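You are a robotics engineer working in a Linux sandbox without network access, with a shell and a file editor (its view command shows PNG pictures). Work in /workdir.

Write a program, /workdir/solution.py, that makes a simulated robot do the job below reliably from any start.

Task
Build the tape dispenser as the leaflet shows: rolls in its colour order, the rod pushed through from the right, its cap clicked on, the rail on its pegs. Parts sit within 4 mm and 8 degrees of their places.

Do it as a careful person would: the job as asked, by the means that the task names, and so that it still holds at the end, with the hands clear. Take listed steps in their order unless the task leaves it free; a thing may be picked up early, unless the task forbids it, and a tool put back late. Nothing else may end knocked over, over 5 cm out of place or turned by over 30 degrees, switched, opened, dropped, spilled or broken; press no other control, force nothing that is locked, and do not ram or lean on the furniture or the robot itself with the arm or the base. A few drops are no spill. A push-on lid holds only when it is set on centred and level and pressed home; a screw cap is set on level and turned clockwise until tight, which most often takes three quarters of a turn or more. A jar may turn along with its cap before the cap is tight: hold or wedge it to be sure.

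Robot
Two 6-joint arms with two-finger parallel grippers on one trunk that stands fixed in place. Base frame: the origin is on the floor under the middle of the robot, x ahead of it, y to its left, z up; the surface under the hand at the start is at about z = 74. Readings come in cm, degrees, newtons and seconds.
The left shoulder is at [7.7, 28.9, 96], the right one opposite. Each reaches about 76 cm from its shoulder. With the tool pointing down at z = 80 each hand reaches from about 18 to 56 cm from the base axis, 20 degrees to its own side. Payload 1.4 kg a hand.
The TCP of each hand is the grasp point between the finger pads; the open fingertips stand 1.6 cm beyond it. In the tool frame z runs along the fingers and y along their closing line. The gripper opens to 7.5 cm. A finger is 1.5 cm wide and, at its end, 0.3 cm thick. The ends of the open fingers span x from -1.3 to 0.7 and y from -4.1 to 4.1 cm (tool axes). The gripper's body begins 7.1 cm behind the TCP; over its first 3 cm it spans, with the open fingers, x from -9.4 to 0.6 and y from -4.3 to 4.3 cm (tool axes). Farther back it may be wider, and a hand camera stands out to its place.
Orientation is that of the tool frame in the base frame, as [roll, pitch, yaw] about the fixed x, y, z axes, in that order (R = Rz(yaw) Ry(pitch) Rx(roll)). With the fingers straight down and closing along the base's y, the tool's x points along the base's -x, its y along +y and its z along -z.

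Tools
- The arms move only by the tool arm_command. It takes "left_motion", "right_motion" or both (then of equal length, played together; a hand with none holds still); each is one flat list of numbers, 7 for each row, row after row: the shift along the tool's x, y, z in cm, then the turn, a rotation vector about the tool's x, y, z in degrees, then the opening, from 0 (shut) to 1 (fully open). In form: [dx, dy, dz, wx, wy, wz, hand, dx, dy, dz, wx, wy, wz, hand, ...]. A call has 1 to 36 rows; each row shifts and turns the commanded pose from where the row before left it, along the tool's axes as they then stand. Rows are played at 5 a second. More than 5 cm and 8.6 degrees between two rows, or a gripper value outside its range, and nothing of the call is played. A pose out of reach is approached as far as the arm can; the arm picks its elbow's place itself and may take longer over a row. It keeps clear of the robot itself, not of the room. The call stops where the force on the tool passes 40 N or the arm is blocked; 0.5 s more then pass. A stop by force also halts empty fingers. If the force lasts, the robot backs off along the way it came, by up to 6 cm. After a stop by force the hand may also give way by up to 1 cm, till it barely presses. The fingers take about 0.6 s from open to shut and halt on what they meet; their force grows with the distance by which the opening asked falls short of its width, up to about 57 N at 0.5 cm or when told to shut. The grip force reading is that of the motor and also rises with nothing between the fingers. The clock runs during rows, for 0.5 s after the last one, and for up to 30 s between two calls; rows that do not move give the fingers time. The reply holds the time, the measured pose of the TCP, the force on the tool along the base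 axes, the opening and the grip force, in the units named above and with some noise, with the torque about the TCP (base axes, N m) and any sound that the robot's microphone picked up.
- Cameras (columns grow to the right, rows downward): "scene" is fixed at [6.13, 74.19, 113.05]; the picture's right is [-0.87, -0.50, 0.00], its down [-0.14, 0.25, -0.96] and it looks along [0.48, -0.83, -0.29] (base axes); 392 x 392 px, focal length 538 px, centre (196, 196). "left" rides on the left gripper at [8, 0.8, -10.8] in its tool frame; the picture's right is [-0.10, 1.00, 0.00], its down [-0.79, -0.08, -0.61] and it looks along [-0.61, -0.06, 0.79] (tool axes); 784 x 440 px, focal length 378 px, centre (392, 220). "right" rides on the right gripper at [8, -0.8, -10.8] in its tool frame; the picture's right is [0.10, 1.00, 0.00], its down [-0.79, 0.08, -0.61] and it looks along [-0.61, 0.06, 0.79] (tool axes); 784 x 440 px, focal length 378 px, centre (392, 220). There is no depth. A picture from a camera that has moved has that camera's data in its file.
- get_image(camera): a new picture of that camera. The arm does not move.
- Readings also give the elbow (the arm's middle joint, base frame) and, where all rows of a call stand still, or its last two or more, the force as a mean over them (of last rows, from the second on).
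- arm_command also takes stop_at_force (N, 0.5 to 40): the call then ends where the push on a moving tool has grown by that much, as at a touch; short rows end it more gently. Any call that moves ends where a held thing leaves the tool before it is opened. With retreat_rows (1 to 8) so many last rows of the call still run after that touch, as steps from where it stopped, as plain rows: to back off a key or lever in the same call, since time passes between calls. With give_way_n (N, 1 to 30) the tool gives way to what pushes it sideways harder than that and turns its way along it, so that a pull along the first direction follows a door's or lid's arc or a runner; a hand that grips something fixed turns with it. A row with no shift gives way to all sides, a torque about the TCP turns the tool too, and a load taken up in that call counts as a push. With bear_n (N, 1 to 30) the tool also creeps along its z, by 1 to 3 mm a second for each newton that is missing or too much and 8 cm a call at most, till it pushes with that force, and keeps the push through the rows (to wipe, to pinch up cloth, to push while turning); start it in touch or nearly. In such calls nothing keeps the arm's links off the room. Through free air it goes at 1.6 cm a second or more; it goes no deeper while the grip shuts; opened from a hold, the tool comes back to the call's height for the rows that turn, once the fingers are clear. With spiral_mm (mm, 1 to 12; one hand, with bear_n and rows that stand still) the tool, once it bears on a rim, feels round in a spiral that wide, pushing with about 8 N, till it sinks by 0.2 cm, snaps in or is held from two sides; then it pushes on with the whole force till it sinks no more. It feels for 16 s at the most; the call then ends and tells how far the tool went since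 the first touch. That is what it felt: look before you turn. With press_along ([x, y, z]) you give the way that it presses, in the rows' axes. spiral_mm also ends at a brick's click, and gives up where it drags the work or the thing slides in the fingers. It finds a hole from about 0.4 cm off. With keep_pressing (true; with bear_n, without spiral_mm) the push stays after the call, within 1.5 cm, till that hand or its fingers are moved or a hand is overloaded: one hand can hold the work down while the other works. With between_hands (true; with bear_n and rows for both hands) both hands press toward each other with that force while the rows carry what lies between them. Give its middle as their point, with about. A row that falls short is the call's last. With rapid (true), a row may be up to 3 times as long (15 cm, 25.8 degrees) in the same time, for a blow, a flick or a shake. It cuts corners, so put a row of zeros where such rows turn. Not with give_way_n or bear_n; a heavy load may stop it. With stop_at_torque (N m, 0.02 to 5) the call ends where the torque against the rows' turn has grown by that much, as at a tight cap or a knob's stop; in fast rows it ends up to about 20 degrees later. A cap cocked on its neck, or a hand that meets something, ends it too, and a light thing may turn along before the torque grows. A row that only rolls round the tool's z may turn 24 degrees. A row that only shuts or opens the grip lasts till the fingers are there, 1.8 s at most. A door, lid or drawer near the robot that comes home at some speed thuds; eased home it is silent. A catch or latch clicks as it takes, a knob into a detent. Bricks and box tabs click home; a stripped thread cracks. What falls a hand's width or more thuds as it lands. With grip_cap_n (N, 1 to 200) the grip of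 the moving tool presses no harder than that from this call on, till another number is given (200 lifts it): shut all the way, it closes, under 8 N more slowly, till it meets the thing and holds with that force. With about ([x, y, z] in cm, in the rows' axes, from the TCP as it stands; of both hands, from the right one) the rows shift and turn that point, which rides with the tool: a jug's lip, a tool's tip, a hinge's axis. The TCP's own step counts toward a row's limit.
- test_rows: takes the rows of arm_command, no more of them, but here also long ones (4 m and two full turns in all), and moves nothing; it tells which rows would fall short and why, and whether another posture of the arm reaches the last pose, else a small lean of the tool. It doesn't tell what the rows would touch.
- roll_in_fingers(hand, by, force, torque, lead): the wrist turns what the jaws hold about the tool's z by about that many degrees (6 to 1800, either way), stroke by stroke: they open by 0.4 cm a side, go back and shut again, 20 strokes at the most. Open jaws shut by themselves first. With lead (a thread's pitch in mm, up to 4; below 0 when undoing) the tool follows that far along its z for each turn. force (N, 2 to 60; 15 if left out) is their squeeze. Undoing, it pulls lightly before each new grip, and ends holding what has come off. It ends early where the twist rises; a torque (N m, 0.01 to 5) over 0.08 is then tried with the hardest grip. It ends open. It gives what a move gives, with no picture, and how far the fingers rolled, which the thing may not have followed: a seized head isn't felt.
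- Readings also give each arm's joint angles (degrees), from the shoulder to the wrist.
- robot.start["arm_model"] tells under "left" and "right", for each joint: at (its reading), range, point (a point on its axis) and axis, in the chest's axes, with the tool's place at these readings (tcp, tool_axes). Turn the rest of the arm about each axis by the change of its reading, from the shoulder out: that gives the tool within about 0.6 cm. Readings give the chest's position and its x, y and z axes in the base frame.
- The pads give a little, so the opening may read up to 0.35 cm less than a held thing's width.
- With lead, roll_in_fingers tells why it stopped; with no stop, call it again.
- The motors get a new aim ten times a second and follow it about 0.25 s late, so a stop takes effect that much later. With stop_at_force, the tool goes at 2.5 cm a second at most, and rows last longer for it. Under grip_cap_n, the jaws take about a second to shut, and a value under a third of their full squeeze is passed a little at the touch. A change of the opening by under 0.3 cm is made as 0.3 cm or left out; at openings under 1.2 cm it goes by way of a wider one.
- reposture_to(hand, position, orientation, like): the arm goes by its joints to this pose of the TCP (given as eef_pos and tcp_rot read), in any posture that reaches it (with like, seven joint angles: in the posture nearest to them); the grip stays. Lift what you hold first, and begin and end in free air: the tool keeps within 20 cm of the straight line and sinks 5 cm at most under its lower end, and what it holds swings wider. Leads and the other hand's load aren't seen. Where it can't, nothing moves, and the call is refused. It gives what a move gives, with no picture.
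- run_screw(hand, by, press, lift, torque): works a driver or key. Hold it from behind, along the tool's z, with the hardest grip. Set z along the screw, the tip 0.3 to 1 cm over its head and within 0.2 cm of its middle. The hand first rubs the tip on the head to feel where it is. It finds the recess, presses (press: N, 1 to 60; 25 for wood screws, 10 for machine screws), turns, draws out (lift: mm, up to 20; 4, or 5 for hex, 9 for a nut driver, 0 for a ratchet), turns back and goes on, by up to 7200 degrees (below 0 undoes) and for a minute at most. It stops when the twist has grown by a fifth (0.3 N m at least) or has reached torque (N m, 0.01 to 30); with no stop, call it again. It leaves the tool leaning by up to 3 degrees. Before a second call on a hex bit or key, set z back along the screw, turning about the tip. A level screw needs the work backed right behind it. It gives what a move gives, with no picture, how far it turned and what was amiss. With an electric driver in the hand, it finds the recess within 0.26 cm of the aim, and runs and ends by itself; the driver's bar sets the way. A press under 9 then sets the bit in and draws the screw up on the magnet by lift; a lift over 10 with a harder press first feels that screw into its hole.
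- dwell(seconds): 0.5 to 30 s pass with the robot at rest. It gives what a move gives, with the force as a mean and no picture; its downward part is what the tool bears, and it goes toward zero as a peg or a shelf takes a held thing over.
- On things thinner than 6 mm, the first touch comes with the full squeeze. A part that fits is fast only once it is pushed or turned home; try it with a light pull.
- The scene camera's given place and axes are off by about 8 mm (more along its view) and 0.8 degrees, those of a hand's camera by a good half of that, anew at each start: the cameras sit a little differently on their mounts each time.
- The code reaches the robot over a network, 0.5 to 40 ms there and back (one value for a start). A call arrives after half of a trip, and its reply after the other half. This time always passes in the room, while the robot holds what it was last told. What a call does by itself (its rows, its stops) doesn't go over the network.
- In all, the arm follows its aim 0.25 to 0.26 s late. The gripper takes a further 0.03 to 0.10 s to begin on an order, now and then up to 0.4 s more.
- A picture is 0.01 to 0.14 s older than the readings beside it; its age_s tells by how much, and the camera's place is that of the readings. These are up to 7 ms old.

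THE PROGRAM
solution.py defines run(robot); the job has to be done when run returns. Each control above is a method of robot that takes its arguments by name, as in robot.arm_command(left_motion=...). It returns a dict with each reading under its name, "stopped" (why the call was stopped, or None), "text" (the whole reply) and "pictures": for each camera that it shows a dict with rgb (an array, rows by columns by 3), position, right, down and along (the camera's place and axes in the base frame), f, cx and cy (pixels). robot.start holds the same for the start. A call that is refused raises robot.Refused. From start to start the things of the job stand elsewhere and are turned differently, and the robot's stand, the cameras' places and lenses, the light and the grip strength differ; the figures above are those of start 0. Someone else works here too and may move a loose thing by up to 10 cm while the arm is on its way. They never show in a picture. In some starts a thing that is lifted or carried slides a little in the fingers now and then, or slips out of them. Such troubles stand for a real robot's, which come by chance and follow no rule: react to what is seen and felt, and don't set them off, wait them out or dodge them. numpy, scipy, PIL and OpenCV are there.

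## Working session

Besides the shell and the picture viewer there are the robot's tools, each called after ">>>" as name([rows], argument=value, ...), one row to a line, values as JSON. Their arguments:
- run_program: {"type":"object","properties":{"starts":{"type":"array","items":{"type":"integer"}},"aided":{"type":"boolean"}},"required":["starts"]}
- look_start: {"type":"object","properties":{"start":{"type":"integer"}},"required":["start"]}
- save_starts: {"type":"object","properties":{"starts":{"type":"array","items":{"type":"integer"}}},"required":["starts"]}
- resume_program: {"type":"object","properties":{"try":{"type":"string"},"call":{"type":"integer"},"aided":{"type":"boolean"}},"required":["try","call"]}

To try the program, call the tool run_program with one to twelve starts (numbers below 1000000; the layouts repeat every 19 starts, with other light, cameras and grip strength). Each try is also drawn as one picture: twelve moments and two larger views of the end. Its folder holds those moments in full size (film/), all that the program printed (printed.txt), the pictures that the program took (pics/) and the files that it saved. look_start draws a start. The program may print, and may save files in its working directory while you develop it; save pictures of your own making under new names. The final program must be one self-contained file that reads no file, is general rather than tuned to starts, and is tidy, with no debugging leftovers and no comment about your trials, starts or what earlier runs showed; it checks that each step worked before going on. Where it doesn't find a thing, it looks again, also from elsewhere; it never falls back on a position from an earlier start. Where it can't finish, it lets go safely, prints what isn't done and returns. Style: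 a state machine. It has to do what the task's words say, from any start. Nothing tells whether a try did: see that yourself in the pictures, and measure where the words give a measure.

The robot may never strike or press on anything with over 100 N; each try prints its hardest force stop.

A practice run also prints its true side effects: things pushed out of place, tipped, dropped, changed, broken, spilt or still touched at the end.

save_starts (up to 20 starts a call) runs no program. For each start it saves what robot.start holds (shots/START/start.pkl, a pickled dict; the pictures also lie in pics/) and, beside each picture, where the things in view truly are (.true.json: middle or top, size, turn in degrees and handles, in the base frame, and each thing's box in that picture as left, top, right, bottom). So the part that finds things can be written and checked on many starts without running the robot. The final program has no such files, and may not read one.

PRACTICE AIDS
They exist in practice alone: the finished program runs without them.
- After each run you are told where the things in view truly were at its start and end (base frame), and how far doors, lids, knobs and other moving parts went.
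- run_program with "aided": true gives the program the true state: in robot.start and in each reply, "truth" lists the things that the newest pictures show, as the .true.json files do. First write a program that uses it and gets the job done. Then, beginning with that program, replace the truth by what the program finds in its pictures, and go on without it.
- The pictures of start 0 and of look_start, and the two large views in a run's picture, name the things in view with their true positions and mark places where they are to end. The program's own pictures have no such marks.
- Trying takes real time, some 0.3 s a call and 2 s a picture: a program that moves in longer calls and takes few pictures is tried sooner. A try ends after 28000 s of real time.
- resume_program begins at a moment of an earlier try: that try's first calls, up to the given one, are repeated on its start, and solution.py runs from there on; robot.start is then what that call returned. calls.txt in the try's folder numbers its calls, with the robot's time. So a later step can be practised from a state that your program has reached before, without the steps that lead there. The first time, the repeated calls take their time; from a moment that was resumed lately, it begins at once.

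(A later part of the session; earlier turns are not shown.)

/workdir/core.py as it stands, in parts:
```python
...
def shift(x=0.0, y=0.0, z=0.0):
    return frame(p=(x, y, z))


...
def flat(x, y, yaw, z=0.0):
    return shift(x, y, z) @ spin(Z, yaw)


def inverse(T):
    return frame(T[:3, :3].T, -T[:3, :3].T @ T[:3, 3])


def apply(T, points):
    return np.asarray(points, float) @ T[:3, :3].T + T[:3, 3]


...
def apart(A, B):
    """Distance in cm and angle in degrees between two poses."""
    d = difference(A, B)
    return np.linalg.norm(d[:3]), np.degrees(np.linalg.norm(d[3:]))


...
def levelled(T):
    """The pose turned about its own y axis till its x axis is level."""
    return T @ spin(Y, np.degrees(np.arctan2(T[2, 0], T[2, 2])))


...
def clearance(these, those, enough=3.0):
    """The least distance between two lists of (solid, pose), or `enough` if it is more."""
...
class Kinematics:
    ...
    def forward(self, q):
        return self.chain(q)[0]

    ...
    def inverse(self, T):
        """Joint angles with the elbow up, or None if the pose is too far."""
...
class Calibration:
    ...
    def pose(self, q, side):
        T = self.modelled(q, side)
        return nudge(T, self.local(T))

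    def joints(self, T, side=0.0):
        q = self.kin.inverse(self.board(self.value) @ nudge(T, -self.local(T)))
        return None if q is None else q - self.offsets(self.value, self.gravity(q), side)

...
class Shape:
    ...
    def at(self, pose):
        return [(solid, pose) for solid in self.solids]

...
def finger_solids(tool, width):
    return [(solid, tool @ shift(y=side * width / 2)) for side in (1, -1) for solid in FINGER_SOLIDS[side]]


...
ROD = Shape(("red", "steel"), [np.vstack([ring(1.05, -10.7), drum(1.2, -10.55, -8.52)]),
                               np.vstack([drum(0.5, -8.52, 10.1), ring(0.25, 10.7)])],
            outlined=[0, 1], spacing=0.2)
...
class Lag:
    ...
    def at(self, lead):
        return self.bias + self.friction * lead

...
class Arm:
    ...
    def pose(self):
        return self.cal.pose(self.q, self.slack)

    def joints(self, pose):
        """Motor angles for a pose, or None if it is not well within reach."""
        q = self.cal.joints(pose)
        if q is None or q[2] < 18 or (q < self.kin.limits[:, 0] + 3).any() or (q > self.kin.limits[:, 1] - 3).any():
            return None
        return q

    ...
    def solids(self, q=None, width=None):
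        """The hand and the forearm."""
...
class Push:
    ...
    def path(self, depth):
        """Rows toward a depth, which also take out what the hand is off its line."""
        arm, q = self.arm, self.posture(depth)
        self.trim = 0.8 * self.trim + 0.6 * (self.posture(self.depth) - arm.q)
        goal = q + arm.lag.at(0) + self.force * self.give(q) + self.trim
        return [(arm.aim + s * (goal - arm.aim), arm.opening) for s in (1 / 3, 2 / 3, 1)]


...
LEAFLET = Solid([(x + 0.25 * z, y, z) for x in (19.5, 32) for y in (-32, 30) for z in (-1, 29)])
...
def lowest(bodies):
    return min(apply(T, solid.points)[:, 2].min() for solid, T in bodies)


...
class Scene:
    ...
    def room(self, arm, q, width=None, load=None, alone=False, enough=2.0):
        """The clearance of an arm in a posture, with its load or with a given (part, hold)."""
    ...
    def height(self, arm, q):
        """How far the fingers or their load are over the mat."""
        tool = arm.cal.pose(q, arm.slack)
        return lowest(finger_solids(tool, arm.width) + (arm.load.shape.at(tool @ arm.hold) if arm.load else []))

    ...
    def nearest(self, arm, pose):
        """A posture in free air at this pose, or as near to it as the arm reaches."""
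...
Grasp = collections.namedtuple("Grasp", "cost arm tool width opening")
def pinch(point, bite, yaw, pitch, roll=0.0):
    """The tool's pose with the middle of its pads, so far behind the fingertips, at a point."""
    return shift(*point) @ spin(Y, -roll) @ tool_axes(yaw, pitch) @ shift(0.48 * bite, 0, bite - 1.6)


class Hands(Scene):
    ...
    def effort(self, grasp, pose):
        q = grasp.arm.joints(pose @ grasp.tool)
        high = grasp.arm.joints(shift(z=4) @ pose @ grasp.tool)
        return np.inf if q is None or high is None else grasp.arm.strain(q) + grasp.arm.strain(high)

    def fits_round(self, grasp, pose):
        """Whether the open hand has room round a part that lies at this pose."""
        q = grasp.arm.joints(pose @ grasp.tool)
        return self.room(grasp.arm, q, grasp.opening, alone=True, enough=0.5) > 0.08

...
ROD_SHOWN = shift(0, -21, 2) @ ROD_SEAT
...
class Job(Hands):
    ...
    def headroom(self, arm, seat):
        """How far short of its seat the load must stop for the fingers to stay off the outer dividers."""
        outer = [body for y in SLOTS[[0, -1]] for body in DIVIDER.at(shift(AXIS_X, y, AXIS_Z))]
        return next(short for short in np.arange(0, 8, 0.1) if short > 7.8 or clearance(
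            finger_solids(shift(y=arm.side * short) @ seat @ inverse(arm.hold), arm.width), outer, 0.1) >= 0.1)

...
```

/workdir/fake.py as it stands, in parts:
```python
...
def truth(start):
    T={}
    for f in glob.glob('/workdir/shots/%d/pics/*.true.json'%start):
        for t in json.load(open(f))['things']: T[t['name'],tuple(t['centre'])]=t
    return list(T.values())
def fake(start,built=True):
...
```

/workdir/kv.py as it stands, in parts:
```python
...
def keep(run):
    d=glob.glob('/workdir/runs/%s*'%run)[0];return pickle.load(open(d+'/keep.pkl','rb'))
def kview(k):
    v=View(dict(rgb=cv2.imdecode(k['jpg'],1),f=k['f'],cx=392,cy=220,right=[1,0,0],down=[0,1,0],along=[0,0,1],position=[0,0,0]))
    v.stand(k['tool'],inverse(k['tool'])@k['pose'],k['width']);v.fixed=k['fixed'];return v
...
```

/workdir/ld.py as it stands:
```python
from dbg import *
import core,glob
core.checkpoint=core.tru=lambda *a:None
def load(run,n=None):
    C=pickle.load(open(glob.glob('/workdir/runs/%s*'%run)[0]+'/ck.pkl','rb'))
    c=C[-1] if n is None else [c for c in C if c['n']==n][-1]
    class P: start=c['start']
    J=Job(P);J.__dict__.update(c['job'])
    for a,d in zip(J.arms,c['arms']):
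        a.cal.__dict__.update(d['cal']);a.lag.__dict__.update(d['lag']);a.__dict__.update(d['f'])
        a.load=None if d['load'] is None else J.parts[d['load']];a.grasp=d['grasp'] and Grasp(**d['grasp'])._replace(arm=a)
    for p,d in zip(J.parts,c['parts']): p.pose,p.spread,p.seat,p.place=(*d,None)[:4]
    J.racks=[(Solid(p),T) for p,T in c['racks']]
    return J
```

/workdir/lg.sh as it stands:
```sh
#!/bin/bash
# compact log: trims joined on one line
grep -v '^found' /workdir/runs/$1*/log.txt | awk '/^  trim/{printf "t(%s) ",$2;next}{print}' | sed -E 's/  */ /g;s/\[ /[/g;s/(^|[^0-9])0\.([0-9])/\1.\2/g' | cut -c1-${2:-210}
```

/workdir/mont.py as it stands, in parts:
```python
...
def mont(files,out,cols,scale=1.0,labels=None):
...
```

View /workdir/v/a.png

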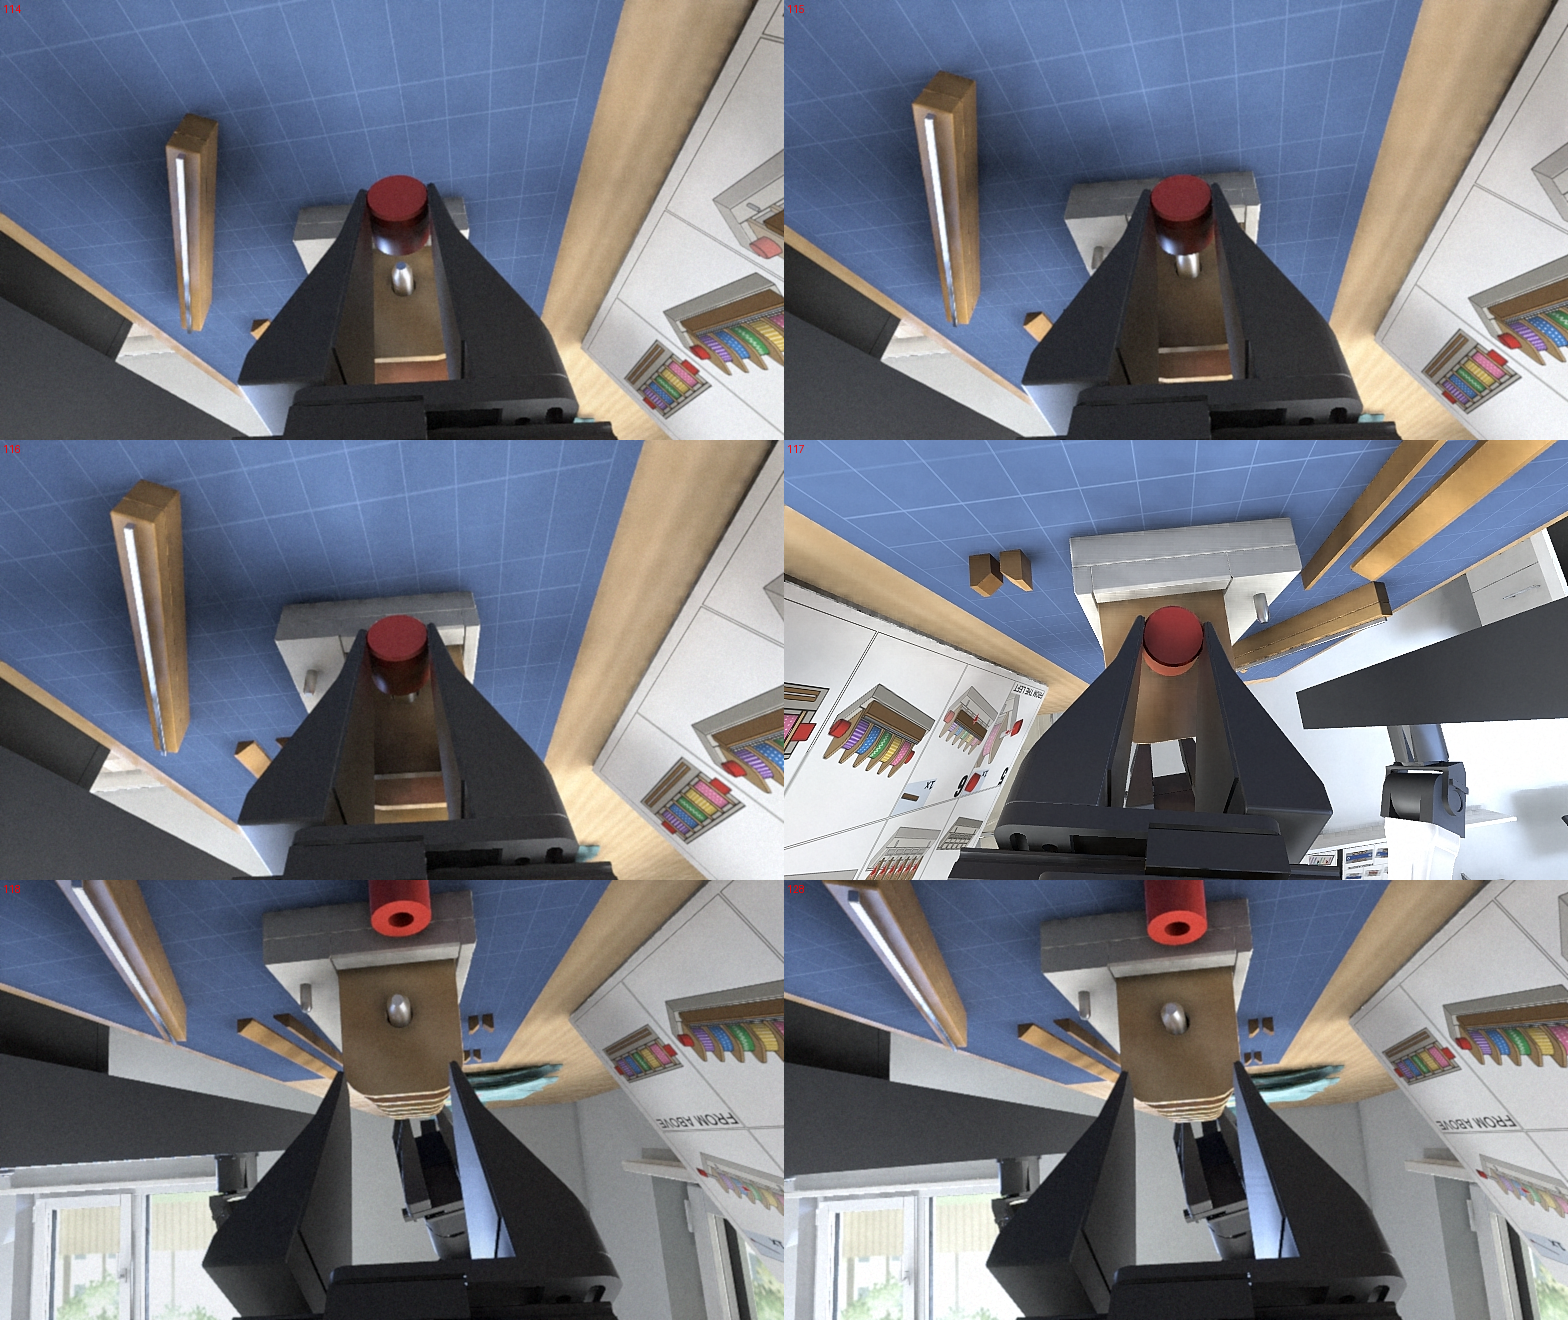

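```bash
cd /workdir; cat fake.py; cat src/b_kin.py | sed -n 1,151p; ./lg.sh 049_start21 200 | awk '/== take_rod/{p=1} p' | head -30
```

```text
from dbg import *
import glob,core
core.checkpoint=lambda *a:None
def truth(start):
    T={}
    for f in glob.glob('/workdir/shots/%d/pics/*.true.json'%start):
        for t in json.load(open(f))['things']: T[t['name'],tuple(t['centre'])]=t
    return list(T.values())
def fake(start,built=True):
    class R: pass
    R.start=pickle.load(open('/workdir/shots/%d/start.pkl'%start,'rb'))
    J=Job(R);T=truth(start);get=lambda n:[t for t in T if t['name']==n]
    b=get('blue project board')[0];B=flat(*b['centre'][:2],b['yaw']+90,74.8)
    for a in J.arms: a.cal.value[:18]=0;a.cal.value[18:22]=[*B[:3,3],b['yaw']+90];a.width=0;a.q=a.joints(J.parked(a))
    P=lambda t,z,yaw=None:flat(*apply(inverse(B),t['centre'])[:2],0 if yaw is None else yaw-b['yaw'],z)
    t=get('dispenser base')[0];J.base.pose=P(t,0,t['yaw'])
    for i,p in enumerate(J.dividers): p.pose=flat(8,18.5+4*i,0,3.7)
    for i,p in enumerate(J.rolls): p.pose=flat(-5.55,-16-5.6*i,0,2.4)
    J.rod.pose=flat(12.4,-26.7,0,1.4);J.cap.pose=flat(-5,22.5,0,1.4)
    t=get('front rail');J.rail.pose=P(t[0],1.3,t[0]['yaw']) if t else flat(-10,0,0,1.3)
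    for p in J.parts:
        p.spread=p.rests[0][2]
        if p.rack: x,y,z=p.rack;J.racks.append((Solid(box((-x,x),(-y,y),(0,z))),flat(*p.pose[:2,3],0)))
    J.order=ROLL_COLOURS
    if built:
        sites=[J.spot(x,y,SITE_YAW) for x in range(28,40) for y in range(0,9)]
        for p,y in zip(J.dividers,SLOTS): p.seat=shift(AXIS_X,y,AXIS_Z)
        for p,y in zip(J.rolls,CRADLES): p.seat=shift(AXIS_X,y,5.0)
        J.set_base(min(sites,key=J.site_cost));J.based=True
    return J
# ---------------------------------------------------------------- arm model

JOINTS = [0, 1, 3, 4, 5, 6]


class Kinematics:
    """The arm as its motors know it, in the robot's base frame; angles in degrees."""

    def __init__(self, start, hand):
        model = start["arm_model"][hand]
        chest = frame(square_up(np.array(start["chest axes"]).T), start["chest position"])
        self.at = np.array(model["at"], float)[JOINTS]
        self.limits = np.array(model["range"], float)[JOINTS]
        self.points = apply(chest, model["point"])[JOINTS]
        self.axes = np.array([unit(chest[:3, :3] @ model["axis"][j]) for j in JOINTS])
        self.tool = chest @ frame(square_up(np.array(model["tool_axes"]).T), model["tcp"])
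        point, axis = self.points[5], self.axes[5]
        self.wrist = point + axis * ((self.points[4] - point) @ axis)
        self.wrist_in_tool = apply(inverse(self.tool), self.wrist)

    def chain(self, q):
        """The tool's pose and a point and the axis of every joint."""
        R, t, points, axes = EYE, np.zeros(3), [], []
        for point, axis, angle in zip(self.points, self.axes, np.radians(q - self.at)):
            points.append(R @ point + t)
            axes.append(R @ axis)
            R = R @ turn(axis * angle)
            t = points[-1] - R @ point
        return frame(R, t) @ self.tool, np.array(points), np.array(axes)

    def forward(self, q):
        return self.chain(q)[0]

    def jacobian(self, q):
        """Tool shift (cm) and turn (radians) for each degree of each joint."""
        T, points, axes = self.chain(q)
        return np.radians(np.vstack([np.cross(axes, T[:3, 3] - points).T, axes.T]))

    def inverse(self, T):
        """Joint angles with the elbow up, or None if the pose is too far."""
        p, (up, pitch, _, _, sway, roll) = self.points, self.axes
        wrist = apply(T, self.wrist_in_tool)
        swing = angle_about(up, self.wrist - p[0], wrist - p[0])
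        back = turn(-up * swing)
        wrist = p[0] + back @ (wrist - p[0])
        D = back @ T[:3, :3] @ self.tool[:3, :3].T
        side = pitch @ cross(sway, roll)
        lean = (np.arcsin(np.clip(pitch @ D @ roll, -1, 1)) - np.arcsin(pitch @ roll)) * np.sign(side)
        leaned = turn(sway * lean)
        total = angle_about(pitch, leaned @ roll, D @ roll)
        pitched = turn(pitch * total)
        twist = angle_about(roll, sway, (pitched @ leaned).T @ D @ sway)
        reach = wrist - pitched @ (self.wrist - p[3]) - p[1]
        upper, fore = p[2] - p[1], p[3] - p[2]
        bend = (reach @ reach - upper @ upper - fore @ fore) / (2 * np.linalg.norm(upper) * np.linalg.norm(fore))
        if abs(bend) > 1:
            return None
        rest = angle_about(pitch, upper, fore)
        elbow = np.sign(rest) * np.arccos(bend) - rest
        shoulder = angle_about(pitch, upper + turn(pitch * elbow) @ fore, reach)
        q = self.at + np.degrees([swing, shoulder, elbow, total - shoulder - elbow, lean, twist])
        middle = self.limits.mean(1)
        return middle + wrap(q - middle)


class Calibration:
    """Where the hand truly is for given motor angles, learnt from the camera's fixes on the board.

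    Its unknowns are the joints' zero errors, their sag under gravity, their play and the
    board's place. What they leave unexplained at the newest fix is applied near that fix.
    """

    MEAN = np.array([0] * 6 + [0.0, 0.3, 0.4, 0.3, 0.3, 0.0] + [0.18, 0, 0, 0, 0.04, 0.04] + [0] * 4, float)
    SPREAD = np.array([0.7, 1, 2, 2.5, 2.5, 4] + [0.01, 0.3, 0.4, 0.4, 0.4, 0.01] + [0.06, 0.02, 0.02, 0.02, 0.05, 0.05]
                      + [1.5, 1.5, 0.3, 2])
    NOISE = np.array([0.12, 0.12, 0.1, 0.005, 0.005, 0.004])

    def __init__(self, kinematics, board):
        self.kin = kinematics
        self.value = self.MEAN.copy()
        self.value[18:21] = board
        self.cov = np.diag(self.SPREAD ** 2)
        self.anchor, self.rest = None, np.zeros(6)

    def gravity(self, q):
        T, points, axes = self.kin.chain(q)
        centres = [points[1:3].mean(0), points[2:4].mean(0), points[4], points[5] + 5 * T[:3, 2]]
        torque = np.zeros(6)
        for centre, mass, last in zip(centres, (1.0, 0.8, 0.5, 0.9), (1, 2, 3, 5)):
            arm = centre - points[:last + 1]
            torque[:last + 1] += 0.0981 * mass * (arm[:, 0] * axes[:last + 1, 1] - arm[:, 1] * axes[:last + 1, 0])
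        return (torque - [0, 6, 4.7, 0.4, 0, 0]) * [1, 0.2, 1, 1, 1, 1]

    @staticmethod
    def board(value):
        return flat(value[18], value[19], value[21], value[20])

    @property
    def robot(self):
        """The robot's base frame in the board's frame."""
        return inverse(self.board(self.value))

    @staticmethod
    def offsets(value, gravity, side):
        return value[:6] + value[6:12] * gravity - value[12:18] * side

    def modelled(self, q, side, value=None, gravity=None):
        value = self.value if value is None else value
        gravity = self.gravity(q) if gravity is None else gravity
        return inverse(self.board(value)) @ self.kin.forward(q + self.offsets(value, gravity, side))

    def local(self, T):
        if self.anchor is None:
            return np.zeros(6)
        far, angle = apart(self.anchor, T)
        return self.rest * np.exp(-(far / 20) ** 2 - (angle / 60) ** 2)

    def pose(self, q, side):
        T = self.modelled(q, side)
        return nudge(T, self.local(T))

    def joints(self, T, side=0.0):
        q = self.kin.inverse(self.board(self.value) @ nudge(T, -self.local(T)))
        return None if q is None else q - self.offsets(self.value, self.gravity(q), side)

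    def linear(self, q, side):
        gravity = self.gravity(q)
        T = self.modelled(q, side, self.value, gravity)
        steps = np.eye(len(self.value)) * 0.01
        return T, np.array([difference(T, self.modelled(q, side, self.value + s, gravity)) for s in steps]).T / 0.01

    def misfit(self, q, side, poses):
        """Squared Mahalanobis distance of each of these true poses from the expected one."""
        T, H = self.linear(q, side)
        weight = np.linalg.inv(H @ self.cov @ H.T + np.diag((1.5 * self.NOISE) ** 2))
        errors = np.array([difference(T, P) for P in poses])
        return np.einsum("ni,ij,nj->n", errors, weight, errors)

    def learn(self, q, side, true):
        before = self.value.copy()
        for _ in range(2):
            T, H = self.linear(q, side)
            gain = self.cov @ H.T @ np.linalg.inv(H @ self.cov @ H.T + np.diag(self.NOISE ** 2))
            self.value = before + gain @ (difference(T, true) + H @ (self.value - before))
        self.cov = self.cov - gain @ H @ self.cov
        self.cov = (self.cov + self.cov.T) / 2

    def pin(self, q, side, true):
        self.anchor, self.rest = true, difference(self.modelled(q, side), true)


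== take_rod call 298 t 615.00
chose rod right .00 .00
look 73 right True [.08 .11 .22] 622.10
relocate rod [-.01 0. 0. .01 -0. .09] 1.00 84
at grasp [-.02 -.08 0. -.01 -.01 -.36]
gripped 2.28 56.40 [-.06 -.06 -.09 -.01 .08 -.38]
lifted 2.28 [-.05 -.02 -.12 -.02 .43 -.07] [2.3, .6, -3.4]
TROUBLE take_rod the right arm has no clear way
== recover call 304 t 628.50
== survey call 305 t 631.90
look 74 left True [.04 -.01 -.05] 638.10
look 75 left True [-.06 -0. -.06] 643.40
look 76 left True [-.05 .07 .05] 646.20
look 77 left True [-.04 -.02 -.01] 650.70
look 78 right True [.06 .09 -.01] 657.10
look 79 right True [-.07 .11 .05] 662.50
look 80 right True [-.05 -0. .05] 665.80
look 81 right True [-.09 .01 -.06] 670.20
relocate base [.02 -.05 0. 0. 0. -.16] .93 797
relocate cap [-0. -.01 -.01 0. 0. .26] .98 443
relocate rail [0. -.01 0. 0. 0. .01] .93 697
Counter()
== take_rod call 324 t 675.50
look 82 right True [.02 .04 .07] 679.30
hold [.04 .07 .13 -.08 .01 -.27] .89 198 [.02 .09 .06 .23 0. .09]
look 83 left True [-.05 -.01 0. ] 686.90
relocate rod [-.13 -.14 -.37 -2.2 .2 .41] .84 222
at grasp [-.09 .03 .22 -.23 .03 -.26]
gripped .89 55.20 [-.08 .05 .07 -.06 .04 .03]
look 84 right True [.14 .11 .11] 697.80
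```

```bash
cd /workdir; sed -i 's/if p.rack: x,y,z=p.rack;J.racks.append((Solid(box((-x,x),(-y,y),(0,z))),flat(\*p.pose\[:2,3\],0)))/if p.rack is not None: J.racks.append((Solid(p.rack),flat(*p.pose[:2,3],0)))/' fake.py; cat > t1.py <<'E'
from fake import *
from ld import load
J=load('049_start21',536)
print(J.cap.pose, apply(inverse(J.left.cal.robot),J.cap.pose[:3,3]))
for pitch in (10,20,26,32,40):
    g=Grasp(0,J.left,pinch((0,0.35,pitch/100-0.44),0,-90,pitch),2.4,4)
    P=levelled(J.cap.pose);q=J.left.cal.joints(P@g.tool)
    print(pitch,J.effort(g,P),q, None if q is None else J.room(J.left,q,4,alone=True), J.headroom.__name__)
print(J.left.kin.limits.T)
for s in range(19):
    J=fake(s);t=[x for x in truth(s) if x['name']=='end cap']
    b=[x for x in truth(s) if x['name']=='blue project board'][0];B=flat(*b['centre'][:2],b['yaw']+90,74.8)
    if t: J.cap.pose=flat(*apply(inverse(B),t[0]['centre'])[:2],t[0]['yaw']-b['yaw'],1.3)
    out=[]
    for pitch in (10,20,26,32,40):
        g=Grasp(0,J.left,pinch((0,0.35,pitch/100-0.44),0,-90,pitch),2.4,4)
        e=J.effort(g,J.cap.pose);out.append('%.1f%s'%(e,'' if e>99 or J.fits_round(g,J.cap.pose) else '!'))
    print(s,t and (t[0]['centre'],t[0]['yaw']-b['yaw']),out)
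J=load('049_start21',304)
print('rod',J.rod.pose[:3,3],J.right.pose[:3,3],J.room(J.right,J.right.q),J.height(J.right,J.right.q))
goal=J.right.joints(J.base.pose@ROD_SHOWN@J.right.grasp.tool);print(goal,J.room(J.right,goal),J.height(J.right,goal),J.left.pose[:3,3])
E
python3 t1.py
```

```text
[[ 1.    0.    0.   -5.01]
 [-0.    1.    0.   22.47]
 [ 0.    0.    1.    1.41]
 [ 0.    0.    0.    1.  ]] [25.43 35.59 76.2 ]
10 0.33815871501260236 [ -14.5     7.94  149.14   23.15   80.46 -106.22] 0.660552059105664 headroom
20 inf [ -23.11   11.33  145.04   29.61   71.6  -115.94] 0.6870960546585572 headroom
26 inf [ -27.75   14.65  141.93   34.2    67.02 -121.87] 0.6888299735257997 headroom
32 inf [ -31.93   18.73  138.4    39.28   63.08 -127.84] 0.6904886185662238 headroom
40 inf [ -36.76   25.09  133.13   46.74   58.81 -135.8 ] 0.6942185173365623 headroom
[[-148.  -88.    2.  -88.    2. -118.]
 [ 173.  118.  175.   88.  178.  118.]]
0 ([36.0, 17.6, 76.2], 0.0) ['0.0', '0.0', '0.0', '0.0', '0.0']
1 ([27.1, 19.2, 76.2], 0.0) ['0.0', '0.0', '0.0', '0.0', '0.0']
2 ([27.0, 36.1, 76.2], 0.0) ['0.2', '1.2', 'inf', 'inf', 'inf']
3 ([28.6, 20.0, 76.2], 0.0) ['0.0', '0.0', '0.0', '0.0', '0.0']
4 ([36.5, 30.8, 76.2], 0.0) ['0.0', '0.0', '0.0', '0.3', '1.0']
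5 ([36.3, 16.8, 76.2], 0.0) ['0.0', '0.0', '0.0', '0.0', '0.0']
6 ([28.2, 30.7, 76.2], 0.0) ['0.0', '0.0', '0.2', '0.8', 'inf']
7 ([27.6, 18.0, 76.2], 0.0) ['0.0', '0.0', '0.0', '0.0', '0.0']
8 ([26.7, 22.5, 76.2], 0.0) ['0.0', '0.0', '0.0', '0.0', '0.0']
9 ([32.9, 22.7, 76.2], 0.0) ['0.0', '0.0', '0.0', '0.0', '0.0']
10 ([31.1, 23.8, 76.2], 0.0) ['0.0', '0.0', '0.0', '0.0', '0.0']
11 ([28.3, 27.0, 76.2], 0.0) ['0.0', '0.0', '0.0', '0.0', '0.5']
12 ([27.3, 22.0, 76.2], 0.0) ['0.0', '0.0', '0.0', '0.0', '0.0']
13 ([25.6, 32.8, 76.2], 0.0) ['0.0', '0.3', '1.0', 'inf', 'inf']
14 ([27.6, 14.1, 76.2], 0.0) ['0.0!', '0.0', '0.0', '0.0', '0.0']
15 ([27.2, 35.6, 76.2], 0.0) ['0.1', '1.0', 'inf', 'inf', 'inf']
16 ([26.3, 32.5, 76.2], 0.0) ['0.0', '0.2', '0.7', 'inf', 'inf']
17 ([32.8, 12.9, 76.2], 0.0) ['0.0!', '0.0', '0.0', '0.0', '0.0']
18 ([27.9, 13.2, 76.2], 0.0) ['0.0!', '0.0', '0.0', '0.0', '0.0']
rod [ 12.44 -26.69   4.28] [ 12.45 -37.11   5.28] 1.6771525908136384 3.0769069325213163
[ -0.63  15.18 122.78  41.61  70.55 -86.65] 1.3944476547839955 5.9138117508866435 [-3.55 22.71 21.3 ]
```

```bash
cd /workdir; cat > t1.py <<'E'
from fake import *
from ld import load
J=load('049_start21',536)
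print(J.racks[6][0].points)
for pitch in (26,32):
  for roll in (-30,-20,-10,0,10,20,30,40):
   for yaw in (-90,-80):
    g=Grasp(0,J.left,pinch((0,0.35,pitch/100-0.44),0,yaw,pitch,roll),2.4,4)
    P=levelled(J.cap.pose);q=J.left.cal.joints(P@g.tool)
    if yaw==-90: print(pitch,roll,yaw,J.effort(g,P),q, None if q is None else round(J.room(J.left,q,4,alone=True),2),lowest(finger_solids(P@g.tool,2.4)))
E
python3 t1.py; python3 - <<'E'
import sys;sys.path.insert(0,'/workdir')
from kv import *
K=keep('049_start21');a=kview(K[113]).raw.astype(np.uint8);b=kview(K[141]).raw.astype(np.uint8)
mont([Image.fromarray(a),Image.fromarray(b)],'/workdir/v/a.png',2,1,[113,141])
E
```

```text
[[-1.3 -1.3  0. ]
 [-1.3 -1.3  0.7]
 [-1.3  1.3  0. ]
 [-1.3  1.3  0.7]
 [ 1.3 -1.3  0. ]
 [ 1.3 -1.3  0.7]
 [ 1.3  1.3  0. ]
 [ 1.3  1.3  0.7]]
26 -30 -90 0.5993549381308954 [ -19.55   38.29  114.48   61.61   75.07 -108.91] -0.15 0.25264946790697573
26 -20 -90 1.079750519881785 [ -21.6    29.76  123.93   52.29   73.04 -112.7 ] 0.18 0.47024310347985576
26 -10 -90 inf [ -24.28   21.78  133.11   43.15   70.41 -116.96] 0.55 0.710934748617013
26 0 -90 inf [ -27.75   14.65  141.93   34.2    67.02 -121.87] 0.69 0.9674111094768034
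26 10 -90 inf [ -32.23    8.87  150.27   25.41   62.67 -127.68] 0.55 0.710934748617013
26 20 -90 inf [ -37.96    5.37  157.87   16.67   57.17 -134.74] 0.18 0.47024310347985576
26 30 -90 inf [ -45.06    5.65  164.33    7.77   50.43 -143.59] -1.48 0.2526494679069755
26 40 -90 inf [ -53.42   11.59  168.85   -1.14   42.67 -155.  ] -4.06 0.0647653144075615
32 -30 -90 1.0741770567907993 [ -23.03   40.41  112.4    64.54   71.48 -112.39] -0.14 0.2650796706818219
32 -20 -90 inf [ -25.3    32.41  121.44   55.83   69.31 -116.91] 0.19 0.47862684923440235
32 -10 -90 inf [ -28.22   25.07  130.14   47.39   66.55 -121.99] 0.56 0.7168403711174238
32 0 -90 inf [ -31.93   18.73  138.4    39.28   63.08 -127.84] 0.69 0.9724822390103267
32 10 -90 inf [ -36.59   13.89  146.04   31.54   58.76 -134.71] 0.56 0.7168403711174236
32 20 -90 inf [ -42.32   11.36  152.78   24.25   53.53 -143.  ] 0.19 0.47862684923440235
32 30 -90 inf [ -49.13   12.26  158.18   17.57   47.47 -153.21] -1.57 0.2650796706818219
32 40 -90 inf [ -56.75   17.66  161.55   12.15   40.96 -166.  ] -3.98 0.08268735841991459
```

View /workdir/v/a.png

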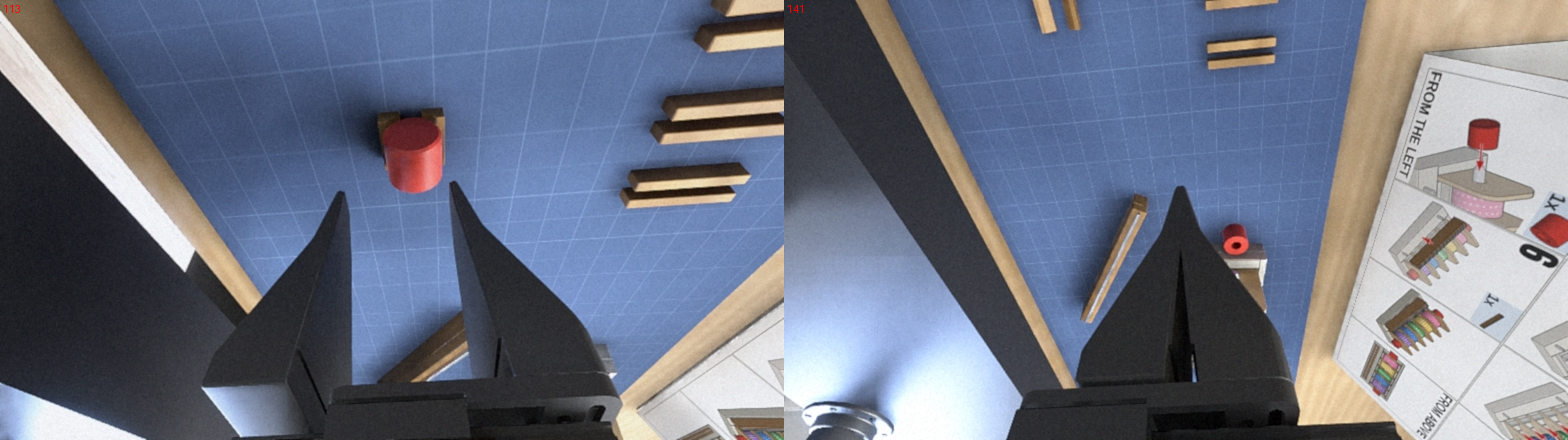

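```bash
cd /workdir; cat > t1.py <<'E'
from fake import *
from ld import load
J=load('049_start21',304);arm=J.right;self=J
goal=J.right.joints(J.base.pose@ROD_SHOWN@J.right.grasp.tool)
here, there = arm.pose, arm.cal.pose(goal, arm.slack);width=arm.width
print(J.base.pose[:3,3],J.rail.pose[:3,3],there[:3,3])
def why(route):
    ends = [(arm.kin.forward(q)[:3, 3], self.room(arm, q, width), self.height(arm, q)) for q in (route[0], route[-1])]
    for a, b in zip(route, route[1:]):
        far, angle = apart(arm.kin.forward(a), arm.kin.forward(b))
        for s in np.linspace(0, 1, int(far / 1.5 + angle / 6) + 3)[1:]:
            q, need, high = a + s * (b - a), 1.5, 9.5
            for tip, room, height in ends:
                away = arm.kin.forward(q)[:3, 3] - tip
                need = min(need, room - 0.25 + 0.15 * np.linalg.norm(away))
                high = min(high, height - 2.5 + np.linalg.norm(away[:2]))
            if self.height(arm, q) < high or self.room(arm, q, width, enough=need + 0.1) < need:
                T=arm.cal.pose(q,arm.slack);*hand,fore=arm.solids(q,width);hand+=ROD.at(T@arm.hold)
                print('  fail',s,T[:3,3],self.height(arm,q),high,self.room(arm,q,width),need,[(p.name,round(clearance(hand,p.shape.at(p.pose)),1)) for p in J.parts if p is not J.rod and clearance(hand,p.shape.at(p.pose))<2.5],clearance(hand+[fore],[(LEAFLET,np.eye(4))]),clearance(hand+[fore],J.left.solids(),9));return
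    print('  ok')
for height in (10.5, 14, 18):
    up, over = (self.nearest(arm, shift(z=max(height - self.height(arm, q), 0)) @ T) for q, T in ((arm.q, here), (goal, there)))
    print(height,arm.cal.pose(up,0)[:3,3],arm.cal.pose(over,0)[:3,3])
    why([arm.q,up,over,goal])
E
python3 t1.py
```

```text
[  5.08 -11.01   0.  ] [-5.92 -1.83  1.3 ] [  3.79 -42.69   8.12]
10.5 [ 12.45 -37.11  12.71] [  3.79 -42.69  12.71]
  fail 0.4 [  3.88 -42.72  10.84] 8.638031245838535 3.539918416356989 1.4897447272955215 1.5 [('divider', np.float64(1.5))] 3.0 9
14 [ 12.45 -37.11  16.21] [  3.79 -42.69  16.21]
  fail 0.7142857142857142 [  4.04 -42.7   10.36] 8.151669743602865 3.6908646257615905 1.3017829476750968 1.4839551070496884 [('divider', np.float64(1.3))] 3.0 9
18 [ 12.45 -37.11  20.21] [  3.79 -42.69  20.21]
  fail 0.8 [  4.23 -42.7   10.41] 8.202920158440373 3.881146334522061 1.284248724736445 1.496210571796708 [('divider', np.float64(1.3))] 3.0 9
```

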